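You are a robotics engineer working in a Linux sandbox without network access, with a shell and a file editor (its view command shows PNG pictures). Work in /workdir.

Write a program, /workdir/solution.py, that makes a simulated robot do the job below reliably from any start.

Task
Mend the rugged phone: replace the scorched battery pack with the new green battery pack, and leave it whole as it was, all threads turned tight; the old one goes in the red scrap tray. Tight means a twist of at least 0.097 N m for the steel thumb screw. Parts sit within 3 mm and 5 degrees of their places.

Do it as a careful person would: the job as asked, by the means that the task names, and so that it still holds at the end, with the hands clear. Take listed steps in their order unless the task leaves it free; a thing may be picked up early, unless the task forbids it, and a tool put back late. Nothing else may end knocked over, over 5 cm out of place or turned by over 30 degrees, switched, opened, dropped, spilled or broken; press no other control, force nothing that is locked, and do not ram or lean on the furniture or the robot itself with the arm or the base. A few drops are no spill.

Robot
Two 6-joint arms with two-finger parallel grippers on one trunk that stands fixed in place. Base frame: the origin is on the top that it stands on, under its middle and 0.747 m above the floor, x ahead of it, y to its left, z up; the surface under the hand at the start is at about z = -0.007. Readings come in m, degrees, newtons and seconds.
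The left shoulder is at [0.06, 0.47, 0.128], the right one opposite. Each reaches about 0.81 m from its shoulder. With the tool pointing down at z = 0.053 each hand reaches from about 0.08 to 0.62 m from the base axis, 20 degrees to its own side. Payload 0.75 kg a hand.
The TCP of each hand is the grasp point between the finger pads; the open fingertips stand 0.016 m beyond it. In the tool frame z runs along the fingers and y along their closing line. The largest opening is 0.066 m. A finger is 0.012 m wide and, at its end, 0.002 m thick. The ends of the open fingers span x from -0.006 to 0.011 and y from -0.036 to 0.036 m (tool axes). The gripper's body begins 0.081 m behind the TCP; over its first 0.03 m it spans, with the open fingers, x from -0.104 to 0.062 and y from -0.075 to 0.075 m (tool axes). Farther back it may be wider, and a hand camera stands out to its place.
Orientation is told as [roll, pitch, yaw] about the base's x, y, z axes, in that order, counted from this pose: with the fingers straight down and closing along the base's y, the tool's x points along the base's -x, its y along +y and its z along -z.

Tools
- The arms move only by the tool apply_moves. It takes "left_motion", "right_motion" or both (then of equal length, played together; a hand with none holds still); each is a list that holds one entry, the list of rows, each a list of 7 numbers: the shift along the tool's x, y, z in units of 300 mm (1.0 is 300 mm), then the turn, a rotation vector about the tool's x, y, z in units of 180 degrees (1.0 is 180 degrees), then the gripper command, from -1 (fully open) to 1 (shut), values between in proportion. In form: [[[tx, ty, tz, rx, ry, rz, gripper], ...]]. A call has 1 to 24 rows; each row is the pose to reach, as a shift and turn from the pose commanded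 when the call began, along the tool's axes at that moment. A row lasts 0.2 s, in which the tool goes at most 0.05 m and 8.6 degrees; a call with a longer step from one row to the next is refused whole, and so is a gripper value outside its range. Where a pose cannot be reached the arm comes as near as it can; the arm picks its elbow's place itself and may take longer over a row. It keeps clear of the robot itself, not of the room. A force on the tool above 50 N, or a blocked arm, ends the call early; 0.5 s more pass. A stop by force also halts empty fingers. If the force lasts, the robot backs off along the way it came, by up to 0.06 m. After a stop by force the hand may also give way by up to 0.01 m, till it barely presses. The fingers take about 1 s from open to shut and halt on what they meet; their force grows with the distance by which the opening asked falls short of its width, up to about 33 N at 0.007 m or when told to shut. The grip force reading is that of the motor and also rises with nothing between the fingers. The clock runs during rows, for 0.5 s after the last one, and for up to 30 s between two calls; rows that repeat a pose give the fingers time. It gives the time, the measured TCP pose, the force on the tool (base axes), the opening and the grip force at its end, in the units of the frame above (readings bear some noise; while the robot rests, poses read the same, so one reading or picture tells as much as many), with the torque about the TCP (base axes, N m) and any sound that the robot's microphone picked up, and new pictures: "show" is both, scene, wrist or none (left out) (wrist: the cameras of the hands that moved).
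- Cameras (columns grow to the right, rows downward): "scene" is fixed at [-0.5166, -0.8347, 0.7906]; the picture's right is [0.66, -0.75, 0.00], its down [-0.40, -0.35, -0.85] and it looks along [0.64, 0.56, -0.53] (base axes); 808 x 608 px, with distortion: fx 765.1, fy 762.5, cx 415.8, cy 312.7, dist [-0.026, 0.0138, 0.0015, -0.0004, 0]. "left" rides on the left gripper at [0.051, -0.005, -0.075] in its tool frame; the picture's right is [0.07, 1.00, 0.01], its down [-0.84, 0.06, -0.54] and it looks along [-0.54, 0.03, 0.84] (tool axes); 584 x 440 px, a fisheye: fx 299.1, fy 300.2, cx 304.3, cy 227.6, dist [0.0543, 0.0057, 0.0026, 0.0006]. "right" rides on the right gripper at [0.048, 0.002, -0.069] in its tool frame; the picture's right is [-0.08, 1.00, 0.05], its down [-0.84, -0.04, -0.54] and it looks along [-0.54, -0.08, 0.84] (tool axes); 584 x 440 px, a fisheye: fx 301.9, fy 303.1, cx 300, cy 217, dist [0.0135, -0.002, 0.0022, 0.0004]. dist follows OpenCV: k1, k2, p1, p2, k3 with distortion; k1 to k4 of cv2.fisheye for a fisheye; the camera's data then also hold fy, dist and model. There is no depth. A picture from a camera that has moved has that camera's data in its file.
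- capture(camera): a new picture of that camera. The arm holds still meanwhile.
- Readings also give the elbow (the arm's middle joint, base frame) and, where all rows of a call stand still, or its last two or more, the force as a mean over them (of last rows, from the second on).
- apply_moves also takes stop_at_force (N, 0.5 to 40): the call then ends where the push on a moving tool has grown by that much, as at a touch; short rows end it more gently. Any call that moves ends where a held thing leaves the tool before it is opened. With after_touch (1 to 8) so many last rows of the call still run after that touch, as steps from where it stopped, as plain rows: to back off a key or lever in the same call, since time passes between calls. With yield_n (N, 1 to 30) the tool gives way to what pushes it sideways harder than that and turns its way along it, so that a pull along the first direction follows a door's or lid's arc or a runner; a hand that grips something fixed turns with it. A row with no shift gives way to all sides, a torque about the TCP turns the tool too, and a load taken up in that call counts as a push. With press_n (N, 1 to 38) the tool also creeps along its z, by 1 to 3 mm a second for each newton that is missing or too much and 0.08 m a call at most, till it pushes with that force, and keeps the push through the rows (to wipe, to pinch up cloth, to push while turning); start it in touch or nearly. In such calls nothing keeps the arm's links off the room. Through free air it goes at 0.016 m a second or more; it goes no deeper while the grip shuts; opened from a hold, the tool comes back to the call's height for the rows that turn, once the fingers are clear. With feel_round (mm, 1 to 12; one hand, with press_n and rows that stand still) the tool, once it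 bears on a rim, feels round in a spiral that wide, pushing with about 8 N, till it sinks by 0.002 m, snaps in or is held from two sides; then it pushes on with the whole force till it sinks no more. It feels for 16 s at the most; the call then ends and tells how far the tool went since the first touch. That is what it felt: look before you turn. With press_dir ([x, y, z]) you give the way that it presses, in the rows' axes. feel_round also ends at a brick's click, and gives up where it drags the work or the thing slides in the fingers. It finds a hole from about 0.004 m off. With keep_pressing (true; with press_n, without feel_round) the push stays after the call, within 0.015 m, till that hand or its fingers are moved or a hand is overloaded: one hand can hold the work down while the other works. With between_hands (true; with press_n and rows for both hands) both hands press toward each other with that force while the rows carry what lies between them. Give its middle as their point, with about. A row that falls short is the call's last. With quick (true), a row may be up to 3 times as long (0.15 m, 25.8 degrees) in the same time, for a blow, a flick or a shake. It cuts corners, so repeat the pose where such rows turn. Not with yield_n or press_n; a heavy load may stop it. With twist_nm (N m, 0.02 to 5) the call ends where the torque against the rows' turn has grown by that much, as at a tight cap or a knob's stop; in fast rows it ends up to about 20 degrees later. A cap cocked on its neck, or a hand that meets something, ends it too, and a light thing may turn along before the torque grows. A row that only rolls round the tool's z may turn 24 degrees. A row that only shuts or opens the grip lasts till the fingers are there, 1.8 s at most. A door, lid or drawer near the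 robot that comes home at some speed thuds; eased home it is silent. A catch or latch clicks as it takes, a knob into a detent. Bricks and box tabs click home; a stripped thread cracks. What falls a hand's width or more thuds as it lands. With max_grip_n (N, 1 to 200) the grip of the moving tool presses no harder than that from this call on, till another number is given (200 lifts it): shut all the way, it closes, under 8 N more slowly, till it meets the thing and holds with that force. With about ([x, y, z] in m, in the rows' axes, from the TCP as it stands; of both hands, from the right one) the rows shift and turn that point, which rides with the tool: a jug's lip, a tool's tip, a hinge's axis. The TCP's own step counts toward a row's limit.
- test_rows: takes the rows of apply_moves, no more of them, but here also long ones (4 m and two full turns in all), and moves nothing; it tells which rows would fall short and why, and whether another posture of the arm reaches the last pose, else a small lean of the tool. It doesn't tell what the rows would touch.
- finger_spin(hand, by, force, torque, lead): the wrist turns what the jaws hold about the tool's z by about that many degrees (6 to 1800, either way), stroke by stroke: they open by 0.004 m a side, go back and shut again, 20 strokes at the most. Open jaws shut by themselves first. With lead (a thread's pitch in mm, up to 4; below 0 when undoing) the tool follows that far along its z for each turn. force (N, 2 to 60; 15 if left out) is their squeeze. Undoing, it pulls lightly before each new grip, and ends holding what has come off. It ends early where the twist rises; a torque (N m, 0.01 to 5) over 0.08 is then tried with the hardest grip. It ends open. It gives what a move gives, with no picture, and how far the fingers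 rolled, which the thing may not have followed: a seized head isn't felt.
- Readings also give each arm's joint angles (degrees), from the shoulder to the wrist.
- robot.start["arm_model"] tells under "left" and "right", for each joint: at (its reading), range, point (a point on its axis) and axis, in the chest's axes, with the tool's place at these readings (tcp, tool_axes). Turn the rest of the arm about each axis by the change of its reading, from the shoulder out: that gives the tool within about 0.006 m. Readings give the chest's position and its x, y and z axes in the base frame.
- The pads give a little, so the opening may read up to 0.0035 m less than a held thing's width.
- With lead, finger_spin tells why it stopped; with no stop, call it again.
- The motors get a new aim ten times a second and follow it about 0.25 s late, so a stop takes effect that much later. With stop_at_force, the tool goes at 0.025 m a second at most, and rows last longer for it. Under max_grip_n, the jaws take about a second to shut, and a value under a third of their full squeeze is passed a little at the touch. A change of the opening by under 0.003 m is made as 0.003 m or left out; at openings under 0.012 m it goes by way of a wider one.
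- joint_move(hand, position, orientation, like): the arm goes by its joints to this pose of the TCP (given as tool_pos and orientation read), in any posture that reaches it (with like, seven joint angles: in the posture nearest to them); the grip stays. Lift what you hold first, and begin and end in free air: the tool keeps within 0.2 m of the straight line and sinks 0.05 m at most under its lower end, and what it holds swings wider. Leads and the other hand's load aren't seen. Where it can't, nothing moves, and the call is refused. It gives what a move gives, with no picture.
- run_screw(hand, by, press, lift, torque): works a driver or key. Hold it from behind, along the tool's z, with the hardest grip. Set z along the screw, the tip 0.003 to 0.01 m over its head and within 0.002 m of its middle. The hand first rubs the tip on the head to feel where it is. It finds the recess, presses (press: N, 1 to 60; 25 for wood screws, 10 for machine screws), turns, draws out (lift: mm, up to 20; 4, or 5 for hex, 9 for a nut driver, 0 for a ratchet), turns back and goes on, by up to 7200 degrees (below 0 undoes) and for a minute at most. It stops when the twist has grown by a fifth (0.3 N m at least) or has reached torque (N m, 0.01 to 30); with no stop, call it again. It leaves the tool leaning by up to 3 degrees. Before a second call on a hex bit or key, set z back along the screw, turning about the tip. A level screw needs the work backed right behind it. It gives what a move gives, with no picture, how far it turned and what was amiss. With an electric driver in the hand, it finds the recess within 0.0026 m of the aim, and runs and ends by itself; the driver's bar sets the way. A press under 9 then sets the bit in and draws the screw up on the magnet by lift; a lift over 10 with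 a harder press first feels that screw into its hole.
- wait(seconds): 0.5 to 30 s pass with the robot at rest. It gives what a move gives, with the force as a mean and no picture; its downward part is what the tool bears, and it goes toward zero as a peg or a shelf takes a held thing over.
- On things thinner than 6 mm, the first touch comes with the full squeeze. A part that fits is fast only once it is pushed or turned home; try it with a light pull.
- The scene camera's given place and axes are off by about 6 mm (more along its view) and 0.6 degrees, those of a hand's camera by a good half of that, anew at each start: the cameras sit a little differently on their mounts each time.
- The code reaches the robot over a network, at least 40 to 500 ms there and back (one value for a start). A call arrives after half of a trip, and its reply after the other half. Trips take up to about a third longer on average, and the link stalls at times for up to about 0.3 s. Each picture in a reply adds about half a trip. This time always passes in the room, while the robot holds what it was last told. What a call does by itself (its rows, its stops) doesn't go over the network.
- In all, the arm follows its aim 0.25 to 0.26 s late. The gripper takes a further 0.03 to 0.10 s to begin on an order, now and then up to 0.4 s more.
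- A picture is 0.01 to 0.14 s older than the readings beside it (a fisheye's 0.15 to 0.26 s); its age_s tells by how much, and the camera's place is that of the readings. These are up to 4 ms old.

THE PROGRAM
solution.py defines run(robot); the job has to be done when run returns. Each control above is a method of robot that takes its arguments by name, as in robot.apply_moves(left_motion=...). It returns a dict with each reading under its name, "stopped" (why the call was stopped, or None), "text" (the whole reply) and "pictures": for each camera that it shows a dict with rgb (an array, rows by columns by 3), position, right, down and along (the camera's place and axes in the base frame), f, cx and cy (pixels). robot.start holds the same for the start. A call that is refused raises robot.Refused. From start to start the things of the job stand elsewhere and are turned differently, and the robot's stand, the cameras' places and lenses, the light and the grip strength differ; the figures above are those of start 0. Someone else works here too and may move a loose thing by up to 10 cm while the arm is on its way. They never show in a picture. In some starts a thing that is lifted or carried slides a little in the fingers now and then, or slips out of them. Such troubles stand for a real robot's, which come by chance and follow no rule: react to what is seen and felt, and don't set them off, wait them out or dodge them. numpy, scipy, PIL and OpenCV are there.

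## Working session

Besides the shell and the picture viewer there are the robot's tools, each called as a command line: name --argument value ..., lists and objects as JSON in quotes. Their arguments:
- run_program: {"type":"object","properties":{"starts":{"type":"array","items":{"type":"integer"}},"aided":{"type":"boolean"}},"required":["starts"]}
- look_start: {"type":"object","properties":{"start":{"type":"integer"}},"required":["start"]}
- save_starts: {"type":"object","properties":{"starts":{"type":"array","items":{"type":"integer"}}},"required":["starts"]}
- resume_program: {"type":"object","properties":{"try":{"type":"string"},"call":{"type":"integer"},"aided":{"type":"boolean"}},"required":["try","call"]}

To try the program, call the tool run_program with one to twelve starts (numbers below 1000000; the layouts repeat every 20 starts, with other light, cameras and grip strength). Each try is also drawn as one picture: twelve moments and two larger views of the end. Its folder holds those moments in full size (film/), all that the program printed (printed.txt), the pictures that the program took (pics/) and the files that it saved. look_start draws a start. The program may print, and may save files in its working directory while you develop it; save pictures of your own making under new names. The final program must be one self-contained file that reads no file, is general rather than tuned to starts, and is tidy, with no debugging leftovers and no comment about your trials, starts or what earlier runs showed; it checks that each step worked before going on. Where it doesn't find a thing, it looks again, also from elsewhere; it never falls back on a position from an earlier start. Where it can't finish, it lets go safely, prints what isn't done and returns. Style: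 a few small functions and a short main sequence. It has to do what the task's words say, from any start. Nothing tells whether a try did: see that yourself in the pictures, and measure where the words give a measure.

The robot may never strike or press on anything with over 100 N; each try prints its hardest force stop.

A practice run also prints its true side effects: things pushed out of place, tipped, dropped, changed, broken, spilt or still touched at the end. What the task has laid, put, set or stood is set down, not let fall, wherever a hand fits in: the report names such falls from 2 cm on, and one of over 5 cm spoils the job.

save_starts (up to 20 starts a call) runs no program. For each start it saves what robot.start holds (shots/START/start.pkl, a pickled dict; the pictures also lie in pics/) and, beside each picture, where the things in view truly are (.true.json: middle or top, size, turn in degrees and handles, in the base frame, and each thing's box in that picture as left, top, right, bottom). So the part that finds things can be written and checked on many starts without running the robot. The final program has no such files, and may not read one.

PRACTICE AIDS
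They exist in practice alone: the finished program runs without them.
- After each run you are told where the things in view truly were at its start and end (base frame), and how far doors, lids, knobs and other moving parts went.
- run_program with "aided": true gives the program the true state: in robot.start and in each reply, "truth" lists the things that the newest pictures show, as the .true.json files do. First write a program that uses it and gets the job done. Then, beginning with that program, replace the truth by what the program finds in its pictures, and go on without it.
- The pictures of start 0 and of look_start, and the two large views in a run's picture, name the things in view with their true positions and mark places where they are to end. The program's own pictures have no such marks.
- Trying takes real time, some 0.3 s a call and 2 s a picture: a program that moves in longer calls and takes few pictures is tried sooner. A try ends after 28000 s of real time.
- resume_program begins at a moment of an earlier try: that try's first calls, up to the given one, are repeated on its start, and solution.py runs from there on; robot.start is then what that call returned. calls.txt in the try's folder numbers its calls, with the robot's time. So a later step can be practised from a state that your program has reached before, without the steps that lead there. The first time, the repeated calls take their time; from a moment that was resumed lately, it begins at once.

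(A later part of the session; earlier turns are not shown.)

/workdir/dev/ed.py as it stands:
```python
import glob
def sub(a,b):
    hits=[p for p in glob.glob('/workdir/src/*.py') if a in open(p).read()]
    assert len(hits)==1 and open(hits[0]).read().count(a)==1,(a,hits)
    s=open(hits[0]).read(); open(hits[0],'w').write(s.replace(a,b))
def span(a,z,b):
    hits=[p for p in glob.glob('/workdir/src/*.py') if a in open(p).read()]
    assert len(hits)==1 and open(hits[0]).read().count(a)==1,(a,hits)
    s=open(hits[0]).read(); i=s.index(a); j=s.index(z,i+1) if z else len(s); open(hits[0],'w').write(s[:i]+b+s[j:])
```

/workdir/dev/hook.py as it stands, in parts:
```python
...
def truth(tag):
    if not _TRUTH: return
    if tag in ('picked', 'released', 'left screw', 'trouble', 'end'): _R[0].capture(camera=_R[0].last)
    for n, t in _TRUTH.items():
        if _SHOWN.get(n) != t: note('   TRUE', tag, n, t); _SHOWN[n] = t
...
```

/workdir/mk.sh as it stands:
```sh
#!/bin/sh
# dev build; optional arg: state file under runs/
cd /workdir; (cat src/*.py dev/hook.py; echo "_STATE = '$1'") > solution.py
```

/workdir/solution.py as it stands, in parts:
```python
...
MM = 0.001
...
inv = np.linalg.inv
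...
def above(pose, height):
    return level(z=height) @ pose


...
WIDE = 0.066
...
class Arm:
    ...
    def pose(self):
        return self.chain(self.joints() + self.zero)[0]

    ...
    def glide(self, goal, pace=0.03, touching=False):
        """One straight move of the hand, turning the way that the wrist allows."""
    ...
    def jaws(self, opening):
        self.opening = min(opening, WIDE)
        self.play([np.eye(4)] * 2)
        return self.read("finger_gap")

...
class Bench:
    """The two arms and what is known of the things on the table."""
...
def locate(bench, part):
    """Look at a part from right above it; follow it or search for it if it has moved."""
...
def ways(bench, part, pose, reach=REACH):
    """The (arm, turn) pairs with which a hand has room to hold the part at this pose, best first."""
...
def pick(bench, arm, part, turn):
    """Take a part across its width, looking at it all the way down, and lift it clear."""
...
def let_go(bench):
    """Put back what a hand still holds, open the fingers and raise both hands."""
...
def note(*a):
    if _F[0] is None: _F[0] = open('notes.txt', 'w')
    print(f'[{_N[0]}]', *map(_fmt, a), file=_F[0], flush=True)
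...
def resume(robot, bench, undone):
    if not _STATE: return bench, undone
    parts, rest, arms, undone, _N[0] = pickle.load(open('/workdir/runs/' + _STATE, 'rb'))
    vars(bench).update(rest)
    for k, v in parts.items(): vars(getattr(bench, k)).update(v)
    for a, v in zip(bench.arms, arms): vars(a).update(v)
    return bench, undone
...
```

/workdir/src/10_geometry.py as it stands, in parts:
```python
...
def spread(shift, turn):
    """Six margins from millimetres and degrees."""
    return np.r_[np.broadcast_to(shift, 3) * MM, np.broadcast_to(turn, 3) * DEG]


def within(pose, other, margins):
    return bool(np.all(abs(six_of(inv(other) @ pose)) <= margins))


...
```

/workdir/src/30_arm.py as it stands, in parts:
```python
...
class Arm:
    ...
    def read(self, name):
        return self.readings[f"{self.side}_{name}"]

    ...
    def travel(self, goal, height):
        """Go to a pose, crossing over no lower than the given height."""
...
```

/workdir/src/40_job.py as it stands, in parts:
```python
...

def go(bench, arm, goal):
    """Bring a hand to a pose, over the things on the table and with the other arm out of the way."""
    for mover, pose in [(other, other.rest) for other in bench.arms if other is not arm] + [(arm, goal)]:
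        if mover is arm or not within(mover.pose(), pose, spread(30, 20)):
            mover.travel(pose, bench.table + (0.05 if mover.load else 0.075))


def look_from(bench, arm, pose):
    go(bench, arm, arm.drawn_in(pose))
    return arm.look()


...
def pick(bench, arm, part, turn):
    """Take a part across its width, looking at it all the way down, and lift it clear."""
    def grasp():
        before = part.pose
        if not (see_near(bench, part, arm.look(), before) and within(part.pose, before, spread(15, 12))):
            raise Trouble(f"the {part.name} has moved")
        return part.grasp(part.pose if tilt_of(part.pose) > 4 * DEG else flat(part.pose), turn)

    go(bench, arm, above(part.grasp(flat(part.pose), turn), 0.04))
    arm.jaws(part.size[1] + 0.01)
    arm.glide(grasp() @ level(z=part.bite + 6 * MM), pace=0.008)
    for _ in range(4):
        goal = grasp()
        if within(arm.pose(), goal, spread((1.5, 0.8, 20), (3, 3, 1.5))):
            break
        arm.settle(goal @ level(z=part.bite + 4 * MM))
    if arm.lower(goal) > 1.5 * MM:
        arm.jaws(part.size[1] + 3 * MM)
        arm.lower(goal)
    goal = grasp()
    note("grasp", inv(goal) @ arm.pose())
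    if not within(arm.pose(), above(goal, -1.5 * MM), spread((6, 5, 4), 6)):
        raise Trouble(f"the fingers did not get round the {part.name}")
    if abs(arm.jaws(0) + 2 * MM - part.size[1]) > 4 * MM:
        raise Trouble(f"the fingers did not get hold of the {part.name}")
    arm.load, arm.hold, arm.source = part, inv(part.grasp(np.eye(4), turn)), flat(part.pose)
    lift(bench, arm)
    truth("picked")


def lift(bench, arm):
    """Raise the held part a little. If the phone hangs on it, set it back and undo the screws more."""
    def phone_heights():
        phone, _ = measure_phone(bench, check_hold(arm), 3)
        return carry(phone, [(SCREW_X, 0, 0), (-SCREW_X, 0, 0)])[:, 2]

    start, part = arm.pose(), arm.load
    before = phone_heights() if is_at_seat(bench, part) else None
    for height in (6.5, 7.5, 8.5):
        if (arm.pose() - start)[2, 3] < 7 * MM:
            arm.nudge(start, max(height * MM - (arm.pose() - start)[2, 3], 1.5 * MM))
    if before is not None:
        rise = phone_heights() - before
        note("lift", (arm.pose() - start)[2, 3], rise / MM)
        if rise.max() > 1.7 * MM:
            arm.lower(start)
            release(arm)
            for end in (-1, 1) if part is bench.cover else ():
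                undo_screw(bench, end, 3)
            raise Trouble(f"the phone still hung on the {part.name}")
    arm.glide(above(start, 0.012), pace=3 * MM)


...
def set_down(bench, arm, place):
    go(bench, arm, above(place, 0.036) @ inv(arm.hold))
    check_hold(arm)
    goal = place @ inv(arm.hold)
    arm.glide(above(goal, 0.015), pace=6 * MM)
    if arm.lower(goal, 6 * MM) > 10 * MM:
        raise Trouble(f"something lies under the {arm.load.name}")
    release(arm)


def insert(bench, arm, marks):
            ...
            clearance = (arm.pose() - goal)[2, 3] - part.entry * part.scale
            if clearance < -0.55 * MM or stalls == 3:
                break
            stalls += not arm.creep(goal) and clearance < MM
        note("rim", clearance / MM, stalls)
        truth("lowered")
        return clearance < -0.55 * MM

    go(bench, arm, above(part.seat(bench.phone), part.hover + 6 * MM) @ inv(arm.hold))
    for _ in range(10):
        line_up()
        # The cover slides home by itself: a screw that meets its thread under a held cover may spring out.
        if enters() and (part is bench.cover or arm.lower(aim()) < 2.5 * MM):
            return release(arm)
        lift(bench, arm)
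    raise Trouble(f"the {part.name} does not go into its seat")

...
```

```bash
cd /workdir && grep -E " R |TEXT|CRASH" runs/047_start416/notes.txt | cut -d' ' -f3- | sed 's/|[^>]*>/>/' | cut -c1-400
```

```text
1 2 0 <0.3 -0.9 2.3> [0.22, 0.13, 0.19, 0.21] (0.0147, 32.5) screw 1
['stopped in row 3 (right hand): the held thing left the tool; the commanded pose is now the measured one'] F 3.069
1 0 0 trouble
1 -2 0 <-1.1 -0.3 -0.8> [0.22, 0.17, 0.22, 0.13] (0.0128, 32.9) screw 1
1 0 4 <3.6 -1.0 0.7> [0.26, 0.18, 0.12, 0.23] (0.0147, 33.6) screw 2
1 -2 4 <4.9 -0.2 -2.0> [0.24, 0.18, 0.09, 0.22] (0.0147, 32.7) screw 1
1 2 0 <-0.2 -0.3 3.4> [0.29, 0.25, 0.15, 0.27] (0.0147, 33.6) screw 2
1 0 0 <0.6 -0.8 0.6> [0.23, 0.24, 0.15, 0.19] (0.0147, 33.1) screw 1
1 -2 0 <-0.9 -0.2 -1.0> [0.17, 0.26, 0.11, 0.15] (0.0138, 33.1) screw 1
1 0 4 <3.2 -0.5 0.9> [0.18, 0.26, 0.14, 0.19] (0.0147, 33.6) screw 1
1 -2 4 <4.3 -0.2 -2.8> [0.18, 0.33, 0.21, 0.13] (0.0147, 32.7) screw 1
1 2 0 <0.3 -0.3 2.8> [0.16, 0.25, 0.21, 0.12] (0.0147, 33.5) screw 1
1 0 0 <-0.1 -0.8 0.6> [0.15, 0.28, 0.18, 0.13] (0.0147, 32.9) screw 1
1 -2 0 <-0.8 -0.4 -1.7> [0.15, 0.25, 0.15, 0.17] (0.0144, 33.2) screw 1
1 0 4 <3.7 -0.4 0.5> [0.1, 0.27, 0.19, 0.1] (0.0147, 32.6) screw 1
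1 -2 4 <4.8 -1.4 -2.9> [0.16, 0.22, 0.28, 0.21] (0.015, 32.9) screw 11
-1 2 0 <0.3 -0.0 3.1> [0.19, 0.15, 0.23, 0.24] (0.0147, 33.3) screw 2
['stopped in row 3 (right hand): the held thing left the tool; the commanded pose is now the measured one'] F 2.454
-1 0 0 trouble
-1 -2 0 <0.2 -0.1 -1.5> [0.24, 0.28, 0.24, 0.09] (0.0147, 33.7) screw 18
-1 0 4 <4.3 -0.0 0.6> [0.12, 0.19, 0.19, 0.03] (0.0147, 33.2) screw 1
-1 -2 4 <4.3 -0.3 -1.1> [0.14, 0.21, 0.19, 0.05] (0.0147, 32.8) screw 1
-1 2 0 <-0.8 -0.3 0.0> [0.07, 0.2, 0.07, 0.14] (0.0138, 33.5) screw 0
-1 0 0 <0.5 -0.4 1.6> [0.14, 0.21, 0.24, 0.14] (0.0147, 32.9) screw 1
-1 -2 0 <-0.5 -1.0 -3.2> [0.17, 0.14, 0.14, 0.18] (0.015, 32.8) screw 40
-1 0 4 <3.6 -0.6 -1.0> [0.24, 0.15, 0.19, 0.24] (0.015, 33.1) screw 0
-1 -2 4 <3.6 -0.5 -0.8> [0.3, 0.18, 0.19, 0.28] (0.0147, 33.2) screw 0
-1 2 0 <-0.8 0.0 1.2> [0.31, 0.17, 0.18, 0.26] (0.0147, 33.4) screw 0
-1 0 0 <-0.5 -0.4 -1.1> [0.21, 0.12, 0.08, 0.02] (0.0122, 32.6) screw 0
-1 -2 0 <-0.0 -1.0 -2.9> [0.24, 0.16, 0.19, 0.29] (0.015, 32.6) screw 1
-1 0 4 <3.7 -0.3 -0.9> [0.28, 0.18, 0.16, 0.23] (0.0147, 33.0) screw 0
-1 -2 4 <3.3 -0.3 -0.7> [0.28, 0.22, 0.15, 0.26] (0.0147, 33.0) screw 1
['stopped in row 3 (right hand): the held thing left the tool; the commanded pose is now the measured one'] F 2.249
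Traceback (most recent call last):
```

```bash
cd /workdir && grep "=== next" runs/045_start416/notes.txt | head -5; cat > dev/x.py <<'E'


def _run(robot):
    bench = Bench(robot); bench, _ = resume(robot, bench, [])
    cover = bench.cover
    for h in np.repeat([14, 20, 26, 32, 38, 44, 50], 4):
        try:
            let_go(bench); locate(bench, cover)
            arm, turn = ways(bench, cover, cover.pose)[0]
            pick(bench, arm, cover, turn)
            arm.glide(above(arm.source, h * MM) @ inv(arm.hold))
            z = (arm.pose() @ arm.hold - arm.source)[2, 3] / MM
            robot.capture(camera=arm.side); s0 = np.array(sorted(_TRUTH['steel thumb screw'], key=lambda s: s[1]))
            arm.load = None; arm.jaws(WIDE); arm.glide(above(arm.pose(), 0.05))
            robot.capture(camera=arm.side); s1 = np.array(sorted(_TRUTH['steel thumb screw'], key=lambda s: s[1]))
            note('R', h, z, s1[:, 4], len(s1) == 2 and (s1 - s0)[:, 3])
            if len(s1) < 2 or s1[:, 4].max() > 35: break
        except bench.troubles as t: note('R trouble', t)
E
n=$(grep "=== next \['put the scorched" runs/045_start416/notes.txt | tr -d '[]' | cut -d' ' -f1); echo $n; ./mk.sh 045_start416/state$n.pkl && cat dev/x.py >> solution.py && python -c "import solution"
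```

```text
[44] === next ['undo the right screw'] t 74.1
[158] === next ['undo the left screw'] t 321.8
[262] === next ['take the cover off'] t 553.5
[303] === next ['put the scorched pack in the tray'] t 613.8
[349] === next ['fit the new pack'] t 677.5
303
```

resume_program --try "045_start416" --call 303 --aided true

```text
start 416: the program ran to its end; ended at 1259 s after 526 calls; force stops 0; side effects: none; picture: runs/048_start416/film.png
truly, at the start (base frame, m): new green battery pack middle [0.227, -0.173, 0.005], turned 105.0 degrees; yellow battery cover middle [0.323, -0.151, 0.026], turned -93.0 degrees; steel thumb screw middle [0.326, -0.1, 0.029], turned -111.0 degrees; steel thumb screw middle [0.32, -0.202, 0.029], turned -118.0 degrees; red scrap tray top [0.28, -0.38, 0.003], turned -113.0 degrees; new white screen middle [0.357, 0.473, 0.018], turned -53.0 degrees; ribbed parts rest middle [0.322, 0.446, 0.008], turned -53.0 degrees; screenless blue phone middle [0.283, 0.417, 0.02], turned -53.0 degrees; red press pad middle [0.272, 0.641, 0.004], turned -120.0 degrees; red scrap tray middle [0.28, -0.38, 0.014], turned -113.0 degrees; leaflet middle [0.623, 0.696, 0.122], turned -93.0 degrees; rugged phone middle [0.324, -0.139, 0.014], turned -93.0 degrees; black pressure bar middle [0.251, 0.831, 0.005], turned -95.0 degrees; leaflet middle [0.532, -0.085, 0.122], turned -98.0 degrees
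truly, at the end (base frame, m): new green battery pack middle [0.227, -0.173, 0.005], turned 105.0 degrees; yellow battery cover middle [0.156, -0.259, 0.005], turned -96.0 degrees; steel thumb screw middle [0.162, -0.207, 0.012], turned 129.0 degrees; steel thumb screw middle [0.108, -0.358, 0.007], turned 176.0 degrees; scorched battery pack middle [0.324, -0.152, 0.023], turned -93.0 degrees; red scrap tray top [0.28, -0.38, 0.003], turned -113.0 degrees; screenless blue phone middle [0.283, 0.417, 0.02], turned -53.0 degrees; red scrap tray middle [0.28, -0.38, 0.014], turned -113.0 degrees; rugged phone middle [0.324, -0.14, 0.014], turned -93.0 degrees; ribbed parts rest middle [0.322, 0.446, 0.008], turned -53.0 degrees; new white screen middle [0.357, 0.473, 0.018], turned -53.0 degrees; red press pad middle [0.272, 0.641, 0.004], turned -120.0 degrees; leaflet middle [0.532, -0.085, 0.122], turned -98.0 degrees
```

```bash
cd /workdir && grep -E " R |CRASH" runs/048_start416/notes.txt | cut -d' ' -f3- | cut -c1-100
```

```text
14 13.39 [12. 12.] [ 1. -1.]
14 15.39 [ 0. 13.] [0. 1.]
14 13.43 [ 1. 17.] [ 0. -4.]
14 14.33 [14.  1.] [-5.  0.]
20 19.49 [17. 16.] [6. 2.]
20 19.5 [12. 17.] [-3.  2.]
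20 20.56 [13. 17.] [1. 1.]
20 19.96 [17. 17.] [0. 0.]
26 25.57 [17. 17.] [-1. -4.]
26 26.88 [17. 17.] [-1. -1.]
26 27.01 [14. 17.] [0. 1.]
26 25.65 [17.  0.] [1. 0.]
32 30.81 [14. 17.] [ 1. -2.]
32 32.16 [17. 13.] [-1.  1.]
32 32.36 [ 6. 17.] [ 0. -2.]
32 32.09 [12. 17.] [2. 1.]
38 37.89 [12. 12.] [-1. -2.]
38 37.32 [17. 17.] [-1.  0.]
38 35.9 [17. 12.] [-1.  3.]
38 38.26 [90. 12.] [46.  0.]
```

```bash
cd /workdir && cat > /tmp/e.py <<'E'
exec(open('/workdir/dev/ed.py').read())
span('def go(bench, arm, goal):','def look_from(','''def go(bench, arm, goal):
    """Bring a hand to a pose, over the things on the table and with the other arm out of the way.

    The cover is carried lowest, since a fall could throw its loose screws out.
    """
    for mover, pose in [(other, other.rest) for other in bench.arms if other is not arm] + [(arm, goal)]:
        if mover is arm or not within(mover.pose(), pose, spread(30, 20)):
            mover.travel(pose, bench.table + {None: 0.075, bench.cover: 0.03}.get(mover.load, 0.05))


''')
sub('''    lift(bench, arm)
    truth("picked")''','''    lift(bench, arm, 0.024)
    truth("picked")''')
sub('def lift(bench, arm):','def lift(bench, arm, height):')
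sub('"""Raise the held part a little. If','"""Raise the held part. If')
sub('''    for height in (6.5, 7.5, 8.5):''','''    for first in (6.5, 7.5, 8.5):''')
sub('max(height * MM - (arm','max(first * MM - (arm')
sub('arm.glide(above(start, 0.012), pace=3 * MM)','arm.glide(above(start, height), pace=3 * MM)')
sub('''        lift(bench, arm)
    raise''','''        lift(bench, arm, 0.01)
    raise''')
sub('part.hover + 6 * MM) @','part.hover + 0.011) @')
sub('above(place, 0.036) @','above(place, 0.026) @')
E
python /tmp/e.py && ./mk.sh && python -c "import solution"
```

```text
(no output)
```

run_program --starts '[500,501,505,507,508,509,511,513,514,515,517,518]' --aided true

```text
start 500: the program ran to its end; ended at 1376 s after 816 calls; force stops 0; side effects: none; picture: runs/049_start500/film.png
truly, at the start (base frame, m): new green battery pack middle [0.296, 0.003, -0.001], turned -43.0 degrees; yellow battery cover middle [0.327, -0.174, 0.02], turned -95.0 degrees; steel thumb screw middle [0.331, -0.122, 0.023], turned 157.0 degrees; steel thumb screw middle [0.322, -0.225, 0.024], turned -164.0 degrees; red scrap tray top [0.287, -0.411, -0.003], turned -88.0 degrees; rugged phone middle [0.328, -0.162, 0.008], turned -95.0 degrees; red scrap tray middle [0.287, -0.411, 0.007], turned -88.0 degrees; leaflet middle [0.485, -0.27, 0.123], turned -98.0 degrees
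truly, at the end (base frame, m): yellow battery cover middle [0.326, -0.173, 0.02], turned -95.0 degrees; steel thumb screw middle [0.331, -0.123, 0.022], turned 68.0 degrees; steel thumb screw middle [0.322, -0.225, 0.022], turned 176.0 degrees; scorched battery pack middle [0.289, -0.413, 0.003], turned -91.0 degrees; red scrap tray top [0.29, -0.41, -0.003], turned -88.0 degrees; red scrap tray middle [0.29, -0.41, 0.007], turned -88.0 degrees; screenless blue phone middle [0.412, 0.459, 0.014], turned -137.0 degrees; leaflet middle [0.485, -0.27, 0.123], turned -98.0 degrees; ribbed parts rest middle [0.446, 0.423, 0.001], turned -137.0 degrees; rugged phone middle [0.328, -0.162, 0.008], turned -95.0 degrees; new white screen middle [0.476, 0.39, 0.011], turned -137.0 degrees; red press pad middle [0.292, 0.616, -0.002], turned -87.0 degrees
Trouble: the new pack has moved
The phone is mended.

start 501: the program ran to its end; ended at 1165 s after 680 calls; force stops 0; side effects: none; picture: runs/049_start501/film.png
truly, at the start (base frame, m): new green battery pack middle [0.211, 0.09, 0.003], turned -54.0 degrees; yellow battery cover middle [0.286, -0.124, 0.025], turned -91.0 degrees; steel thumb screw middle [0.287, -0.069, 0.028], turned -91.0 degrees; steel thumb screw middle [0.285, -0.178, 0.028], turned -140.0 degrees; red scrap tray top [0.253, -0.356, 0.0], turned -93.0 degrees; rugged phone middle [0.286, -0.111, 0.012], turned -91.0 degrees; leaflet middle [0.514, -0.038, 0.12], turned -91.0 degrees; red scrap tray middle [0.253, -0.356, 0.01], turned -93.0 degrees
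truly, at the end (base frame, m): yellow battery cover middle [0.286, -0.124, 0.025], turned -92.0 degrees; steel thumb screw middle [0.288, -0.069, 0.028], turned -84.0 degrees; steel thumb screw middle [0.285, -0.178, 0.028], turned -138.0 degrees; scorched battery pack middle [0.256, -0.353, 0.006], turned -94.0 degrees; red scrap tray top [0.254, -0.356, 0.0], turned -93.0 degrees; red scrap tray middle [0.254, -0.356, 0.01], turned -93.0 degrees; screenless blue phone middle [0.305, 0.512, 0.018], turned -106.0 degrees; ribbed parts rest middle [0.35, 0.499, 0.005], turned -106.0 degrees; new white screen middle [0.391, 0.487, 0.015], turned -106.0 degrees; rugged phone middle [0.286, -0.111, 0.012], turned -91.0 degrees; red press pad middle [0.174, 0.656, 0.002], turned -63.0 degrees; leaflet middle [0.514, -0.038, 0.12], turned -91.0 degrees
The phone is mended.

start 505: the program ran to its end; ended at 1376 s after 753 calls; force stops 0; side effects: none; picture: runs/049_start505/film.png
truly, at the start (base frame, m): new green battery pack middle [0.29, 0.102, -0.002], turned -100.0 degrees; yellow battery cover middle [0.371, -0.096, 0.019], turned -87.0 degrees; steel thumb screw middle [0.368, -0.044, 0.022], turned 32.0 degrees; steel thumb screw middle [0.374, -0.148, 0.022], turned -87.0 degrees; red scrap tray top [0.372, -0.325, -0.004], turned -97.0 degrees; rugged phone middle [0.37, -0.084, 0.007], turned -87.0 degrees; red scrap tray middle [0.372, -0.325, 0.006], turned -97.0 degrees; leaflet middle [0.568, 0.052, 0.135], turned -81.0 degrees
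truly, at the end (base frame, m): yellow battery cover middle [0.371, -0.096, 0.019], turned -87.0 degrees; steel thumb screw middle [0.368, -0.044, 0.022], turned 6.0 degrees; steel thumb screw middle [0.373, -0.148, 0.022], turned -115.0 degrees; scorched battery pack middle [0.374, -0.327, 0.002], turned 81.0 degrees; red scrap tray top [0.372, -0.325, -0.004], turned -97.0 degrees; red scrap tray middle [0.372, -0.325, 0.006], turned -97.0 degrees; screenless blue phone middle [0.327, 0.563, 0.014], turned -109.0 degrees; ribbed parts rest middle [0.371, 0.548, 0.001], turned -109.0 degrees; new white screen middle [0.411, 0.535, 0.012], turned -109.0 degrees; red press pad middle [0.238, 0.609, -0.003], turned -109.0 degrees; rugged phone middle [0.37, -0.084, 0.007], turned -87.0 degrees
The phone is mended.

start 507: the program ran to its end; ended at 1439 s after 730 calls; force stops 0; side effects: none; picture: runs/049_start507/film.png
truly, at the start (base frame, m): new green battery pack middle [0.251, 0.21, 0.006], turned -147.0 degrees; yellow battery cover middle [0.339, -0.025, 0.027], turned -93.0 degrees; steel thumb screw middle [0.341, 0.027, 0.03], turned -93.0 degrees; steel thumb screw middle [0.336, -0.077, 0.031], turned 168.0 degrees; red scrap tray top [0.329, -0.236, 0.003], turned -87.0 degrees; rugged phone middle [0.339, -0.013, 0.014], turned -93.0 degrees; red scrap tray middle [0.329, -0.236, 0.014], turned -87.0 degrees; leaflet middle [0.538, -0.113, 0.136], turned -86.0 degrees; screenless blue phone middle [0.349, 0.487, 0.023], turned -58.0 degrees; ribbed parts rest middle [0.395, 0.515, 0.009], turned -58.0 degrees
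truly, at the end (base frame, m): yellow battery cover middle [0.339, -0.024, 0.027], turned -92.0 degrees; steel thumb screw middle [0.341, 0.028, 0.03], turned 45.0 degrees; steel thumb screw middle [0.336, -0.077, 0.03], turned -100.0 degrees; scorched battery pack middle [0.331, -0.232, 0.009], turned -86.0 degrees; red scrap tray top [0.329, -0.236, 0.003], turned -87.0 degrees; screenless blue phone middle [0.349, 0.487, 0.023], turned -58.0 degrees; red scrap tray middle [0.329, -0.236, 0.014], turned -87.0 degrees; ribbed parts rest middle [0.395, 0.515, 0.009], turned -58.0 degrees; new white screen middle [0.436, 0.54, 0.02], turned -58.0 degrees; leaflet middle [0.538, -0.113, 0.136], turned -86.0 degrees; rugged phone middle [0.339, -0.013, 0.014], turned -93.0 degrees
The phone is mended.

start 508: the program ran to its end; ended at 1177 s after 724 calls; force stops 0; side effects: none; picture: runs/049_start508/film.png
truly, at the start (base frame, m): new green battery pack middle [0.242, 0.271, 0.002], turned 103.0 degrees; yellow battery cover middle [0.298, 0.057, 0.022], turned -83.0 degrees; steel thumb screw middle [0.292, 0.107, 0.025], turned 172.0 degrees; steel thumb screw middle [0.304, 0.006, 0.025], turned -83.0 degrees; red scrap tray top [0.312, -0.171, 0.0], turned -75.0 degrees; red scrap tray middle [0.312, -0.171, 0.01], turned -75.0 degrees; rugged phone middle [0.297, 0.068, 0.01], turned -83.0 degrees; leaflet middle [0.518, 0.16, 0.12], turned -84.0 degrees
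truly, at the end (base frame, m): yellow battery cover middle [0.297, 0.058, 0.022], turned -83.0 degrees; steel thumb screw middle [0.292, 0.107, 0.025], turned -63.0 degrees; steel thumb screw middle [0.303, 0.006, 0.025], turned 58.0 degrees; scorched battery pack middle [0.313, -0.168, 0.006], turned -75.0 degrees; red scrap tray top [0.312, -0.171, 0.0], turned -75.0 degrees; red scrap tray middle [0.312, -0.171, 0.01], turned -75.0 degrees; new white screen middle [0.316, 0.597, 0.016], turned -107.0 degrees; ribbed parts rest middle [0.271, 0.611, 0.005], turned -107.0 degrees; screenless blue phone middle [0.222, 0.625, 0.019], turned -107.0 degrees; rugged phone middle [0.296, 0.068, 0.01], turned -84.0 degrees; leaflet middle [0.518, 0.16, 0.12], turned -84.0 degrees
Trouble: stopped in row 8 (left hand): the held thing left the tool; the commanded pose is now the measured one
The phone is mended.

start 509: the program ran to its end; ended at 1429 s after 751 calls; force stops 0; side effects: none; picture: runs/049_start509/film.png
truly, at the start (base frame, m): new green battery pack middle [0.223, 0.171, 0.003], turned 99.0 degrees; yellow battery cover middle [0.358, 0.06, 0.023], turned -83.0 degrees; steel thumb screw middle [0.353, 0.109, 0.025], turned -83.0 degrees; steel thumb screw middle [0.364, 0.01, 0.027], turned -34.0 degrees; red scrap tray top [0.382, -0.156, 0.001], turned -83.0 degrees; red scrap tray middle [0.382, -0.156, 0.011], turned -83.0 degrees; rugged phone middle [0.357, 0.071, 0.011], turned -83.0 degrees; leaflet middle [0.544, 0.212, 0.135], turned -73.0 degrees
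truly, at the end (base frame, m): yellow battery cover middle [0.359, 0.059, 0.023], turned -83.0 degrees; steel thumb screw middle [0.353, 0.109, 0.025], turned -51.0 degrees; steel thumb screw middle [0.364, 0.011, 0.025], turned -20.0 degrees; scorched battery pack middle [0.383, -0.153, 0.006], turned -82.0 degrees; red scrap tray top [0.382, -0.156, 0.001], turned -83.0 degrees; screenless blue phone middle [0.229, 0.594, 0.019], turned -74.0 degrees; red scrap tray middle [0.382, -0.156, 0.011], turned -83.0 degrees; ribbed parts rest middle [0.278, 0.608, 0.006], turned -74.0 degrees; new white screen middle [0.323, 0.621, 0.017], turned -74.0 degrees; leaflet middle [0.544, 0.212, 0.135], turned -73.0 degrees; rugged phone middle [0.357, 0.071, 0.011], turned -84.0 degrees
The phone is mended.

start 511: the program ran to its end; ended at 1279 s after 656 calls; force stops 0; side effects: none; picture: runs/049_start511/film.png
truly, at the start (base frame, m): new green battery pack middle [0.056, 0.266, 0.005], turned -137.0 degrees; yellow battery cover middle [0.243, -0.006, 0.027], turned -95.0 degrees; steel thumb screw middle [0.247, 0.047, 0.03], turned -95.0 degrees; steel thumb screw middle [0.238, -0.06, 0.03], turned -136.0 degrees; red scrap tray top [0.209, -0.239, 0.003], turned -85.0 degrees; leaflet middle [0.46, 0.022, 0.136], turned -93.0 degrees; rugged phone middle [0.244, 0.006, 0.014], turned -95.0 degrees; red scrap tray middle [0.209, -0.239, 0.014], turned -85.0 degrees; screenless blue phone middle [0.32, 0.541, 0.02], turned -54.0 degrees
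truly, at the end (base frame, m): yellow battery cover middle [0.242, -0.005, 0.027], turned -95.0 degrees; steel thumb screw middle [0.248, 0.047, 0.03], turned -105.0 degrees; steel thumb screw middle [0.238, -0.06, 0.03], turned -141.0 degrees; scorched battery pack middle [0.208, -0.234, 0.009], turned -85.0 degrees; red scrap tray top [0.209, -0.239, 0.003], turned -85.0 degrees; red scrap tray middle [0.209, -0.239, 0.014], turned -85.0 degrees; screenless blue phone middle [0.32, 0.541, 0.02], turned -54.0 degrees; ribbed parts rest middle [0.36, 0.57, 0.008], turned -54.0 degrees; new white screen middle [0.395, 0.597, 0.018], turned -54.0 degrees; rugged phone middle [0.244, 0.006, 0.014], turned -95.0 degrees; leaflet middle [0.46, 0.022, 0.136], turned -93.0 degrees
The phone is mended.

start 513: the program ran to its end; ended at 1217 s after 615 calls; force stops 0; side effects: none; picture: runs/049_start513/film.png
truly, at the start (base frame, m): new green battery pack middle [0.222, -0.038, -0.003], turned -156.0 degrees; yellow battery cover middle [0.346, -0.101, 0.019], turned -96.0 degrees; steel thumb screw middle [0.351, -0.047, 0.022], turned -96.0 degrees; steel thumb screw middle [0.341, -0.154, 0.023], turned -21.0 degrees; red scrap tray top [0.302, -0.336, -0.005], turned -96.0 degrees; rugged phone middle [0.347, -0.088, 0.007], turned -96.0 degrees; red scrap tray middle [0.302, -0.336, 0.006], turned -96.0 degrees; leaflet middle [0.536, 0.017, 0.122], turned -90.0 degrees
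truly, at the end (base frame, m): yellow battery cover middle [0.346, -0.1, 0.019], turned -95.0 degrees; steel thumb screw middle [0.352, -0.047, 0.022], turned -102.0 degrees; steel thumb screw middle [0.341, -0.154, 0.022], turned -48.0 degrees; scorched battery pack middle [0.303, -0.336, 0.001], turned -94.0 degrees; red scrap tray top [0.302, -0.336, -0.005], turned -96.0 degrees; red scrap tray middle [0.302, -0.336, 0.006], turned -96.0 degrees; screenless blue phone middle [0.343, 0.417, 0.012], turned -43.0 degrees; ribbed parts rest middle [0.377, 0.453, 0.0], turned -43.0 degrees; new white screen middle [0.407, 0.485, 0.01], turned -43.0 degrees; rugged phone middle [0.347, -0.088, 0.007], turned -96.0 degrees; red press pad middle [0.309, 0.7, -0.004], turned -43.0 degrees
The phone is mended.

start 514: the program ran to its end; ended at 1117 s after 676 calls; force stops 0; side effects: none; picture: runs/049_start514/film.png
truly, at the start (base frame, m): new green battery pack middle [0.26, 0.118, 0.002], turned -14.0 degrees; yellow battery cover middle [0.337, -0.033, 0.022], turned -92.0 degrees; steel thumb screw middle [0.338, 0.018, 0.025], turned -92.0 degrees; steel thumb screw middle [0.335, -0.084, 0.025], turned -92.0 degrees; red scrap tray top [0.325, -0.256, 0.0], turned -79.0 degrees; red scrap tray middle [0.325, -0.256, 0.011], turned -79.0 degrees; leaflet middle [0.536, 0.073, 0.127], turned -90.0 degrees; rugged phone middle [0.337, -0.022, 0.01], turned -92.0 degrees; screenless blue phone middle [0.361, 0.484, 0.019], turned -61.0 degrees; ribbed parts rest middle [0.403, 0.507, 0.005], turned -61.0 degrees
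truly, at the end (base frame, m): yellow battery cover middle [0.337, -0.032, 0.022], turned -92.0 degrees; steel thumb screw middle [0.339, 0.018, 0.025], turned -116.0 degrees; steel thumb screw middle [0.334, -0.084, 0.025], turned -103.0 degrees; scorched battery pack middle [0.325, -0.255, 0.006], turned -78.0 degrees; red scrap tray top [0.325, -0.256, 0.0], turned -79.0 degrees; red scrap tray middle [0.325, -0.256, 0.011], turned -79.0 degrees; screenless blue phone middle [0.361, 0.484, 0.019], turned -61.0 degrees; ribbed parts rest middle [0.403, 0.507, 0.005], turned -61.0 degrees; new white screen middle [0.44, 0.528, 0.016], turned -61.0 degrees; rugged phone middle [0.337, -0.021, 0.01], turned -92.0 degrees; leaflet middle [0.536, 0.073, 0.127], turned -90.0 degrees; red press pad middle [0.221, 0.735, 0.001], turned -51.0 degrees
The phone is mended.

start 515: the program ran to its end; ended at 1264 s after 738 calls; force stops 0; side effects: none; picture: runs/049_start515/film.png
truly, at the start (base frame, m): new green battery pack middle [0.133, 0.108, 0.002], turned 122.0 degrees; yellow battery cover middle [0.362, 0.046, 0.023], turned -96.0 degrees; steel thumb screw middle [0.367, 0.095, 0.026], turned 125.0 degrees; steel thumb screw middle [0.357, -0.004, 0.026], turned 175.0 degrees; red scrap tray top [0.324, -0.187, 0.001], turned -83.0 degrees; rugged phone middle [0.363, 0.057, 0.011], turned -96.0 degrees; red scrap tray middle [0.324, -0.187, 0.011], turned -83.0 degrees; leaflet middle [0.58, 0.044, 0.13], turned -91.0 degrees
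truly, at the end (base frame, m): yellow battery cover middle [0.362, 0.045, 0.023], turned -95.0 degrees; steel thumb screw middle [0.367, 0.095, 0.025], turned 12.0 degrees; steel thumb screw middle [0.357, -0.004, 0.025], turned 146.0 degrees; scorched battery pack middle [0.326, -0.184, 0.006], turned -83.0 degrees; red scrap tray top [0.324, -0.187, 0.001], turned -83.0 degrees; red scrap tray middle [0.324, -0.187, 0.011], turned -83.0 degrees; screenless blue phone middle [0.397, 0.593, 0.019], turned -65.0 degrees; ribbed parts rest middle [0.444, 0.615, 0.006], turned -65.0 degrees; rugged phone middle [0.363, 0.057, 0.011], turned -96.0 degrees; new white screen middle [0.486, 0.634, 0.016], turned -65.0 degrees
The phone is mended.

start 517: the program ran to its end; ended at 1197 s after 705 calls; force stops 0; side effects: none; picture: runs/049_start517/film.png
truly, at the start (base frame, m): new green battery pack middle [0.14, 0.258, 0.0], turned 109.0 degrees; yellow battery cover middle [0.24, 0.003, 0.02], turned -89.0 degrees; steel thumb screw middle [0.239, 0.052, 0.022], turned -89.0 degrees; steel thumb screw middle [0.241, -0.046, 0.023], turned -135.0 degrees; red scrap tray top [0.237, -0.225, -0.002], turned -94.0 degrees; leaflet middle [0.413, 0.011, 0.122], turned -87.0 degrees; rugged phone middle [0.24, 0.014, 0.008], turned -89.0 degrees; red scrap tray middle [0.237, -0.225, 0.008], turned -94.0 degrees
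truly, at the end (base frame, m): yellow battery cover middle [0.241, 0.004, 0.02], turned -89.0 degrees; steel thumb screw middle [0.239, 0.052, 0.022], turned 24.0 degrees; steel thumb screw middle [0.241, -0.046, 0.022], turned -34.0 degrees; scorched battery pack middle [0.238, -0.226, 0.003], turned -94.0 degrees; red scrap tray top [0.237, -0.225, -0.002], turned -94.0 degrees; red scrap tray middle [0.237, -0.225, 0.008], turned -94.0 degrees; new white screen middle [0.295, 0.55, 0.014], turned -126.0 degrees; ribbed parts rest middle [0.256, 0.579, 0.003], turned -126.0 degrees; screenless blue phone middle [0.212, 0.611, 0.016], turned -126.0 degrees; rugged phone middle [0.24, 0.014, 0.008], turned -89.0 degrees; leaflet middle [0.413, 0.011, 0.122], turned -87.0 degrees
The phone is mended.

start 518: the program ran to its end; ended at 1081 s after 663 calls; force stops 0; side effects: none; picture: runs/049_start518/film.png
truly, at the start (base frame, m): new green battery pack middle [0.158, 0.016, 0.0], turned 128.0 degrees; yellow battery cover middle [0.258, -0.087, 0.022], turned -93.0 degrees; steel thumb screw middle [0.261, -0.033, 0.026], turned 72.0 degrees; steel thumb screw middle [0.255, -0.141, 0.025], turned -93.0 degrees; red scrap tray top [0.215, -0.316, -0.002], turned -104.0 degrees; leaflet middle [0.449, -0.02, 0.136], turned -92.0 degrees; rugged phone middle [0.259, -0.075, 0.009], turned -93.0 degrees; red scrap tray middle [0.215, -0.316, 0.008], turned -104.0 degrees
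truly, at the end (base frame, m): yellow battery cover middle [0.258, -0.088, 0.022], turned -93.0 degrees; steel thumb screw middle [0.261, -0.034, 0.025], turned -52.0 degrees; steel thumb screw middle [0.255, -0.141, 0.025], turned 149.0 degrees; scorched battery pack middle [0.22, -0.312, 0.004], turned -102.0 degrees; red scrap tray top [0.215, -0.316, -0.002], turned -104.0 degrees; screenless blue phone middle [0.259, 0.452, 0.015], turned -62.0 degrees; red scrap tray middle [0.215, -0.316, 0.008], turned -104.0 degrees; ribbed parts rest middle [0.306, 0.477, 0.003], turned -62.0 degrees; new white screen middle [0.348, 0.5, 0.013], turned -62.0 degrees; rugged phone middle [0.259, -0.075, 0.009], turned -93.0 degrees; red press pad middle [0.15, 0.68, -0.001], turned -107.0 degrees; leaflet middle [0.449, -0.02, 0.136], turned -92.0 degrees
The phone is mended.
```

```bash
cd /workdir && ls && cat strip.py && cat mk.sh && wc -l src/*.py
```

```text
dev
mk.sh
n.sh
old
pics
runs
shots
solution.py
src
start0
strip.py
sum.sh
import glob, re
src = ''.join(open(f).read() for f in sorted(glob.glob('/workdir/src/*.py')))
lines = [l for l in src.split('\n') if not re.match(r'\s*(note\(|keep\(|truth\(|checkpoint\(|bench, undone = resume\()', l)]
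open('/workdir/solution.py', 'w').write('\n'.join(lines))
#!/bin/sh
# dev build; optional arg: state file under runs/
cd /workdir; (cat src/*.py dev/hook.py; echo "_STATE = '$1'") > solution.py
   94 src/10_geometry.py
  162 src/20_view.py
  131 src/25_parts.py
  242 src/30_arm.py
  559 src/40_job.py
 1188 total
```

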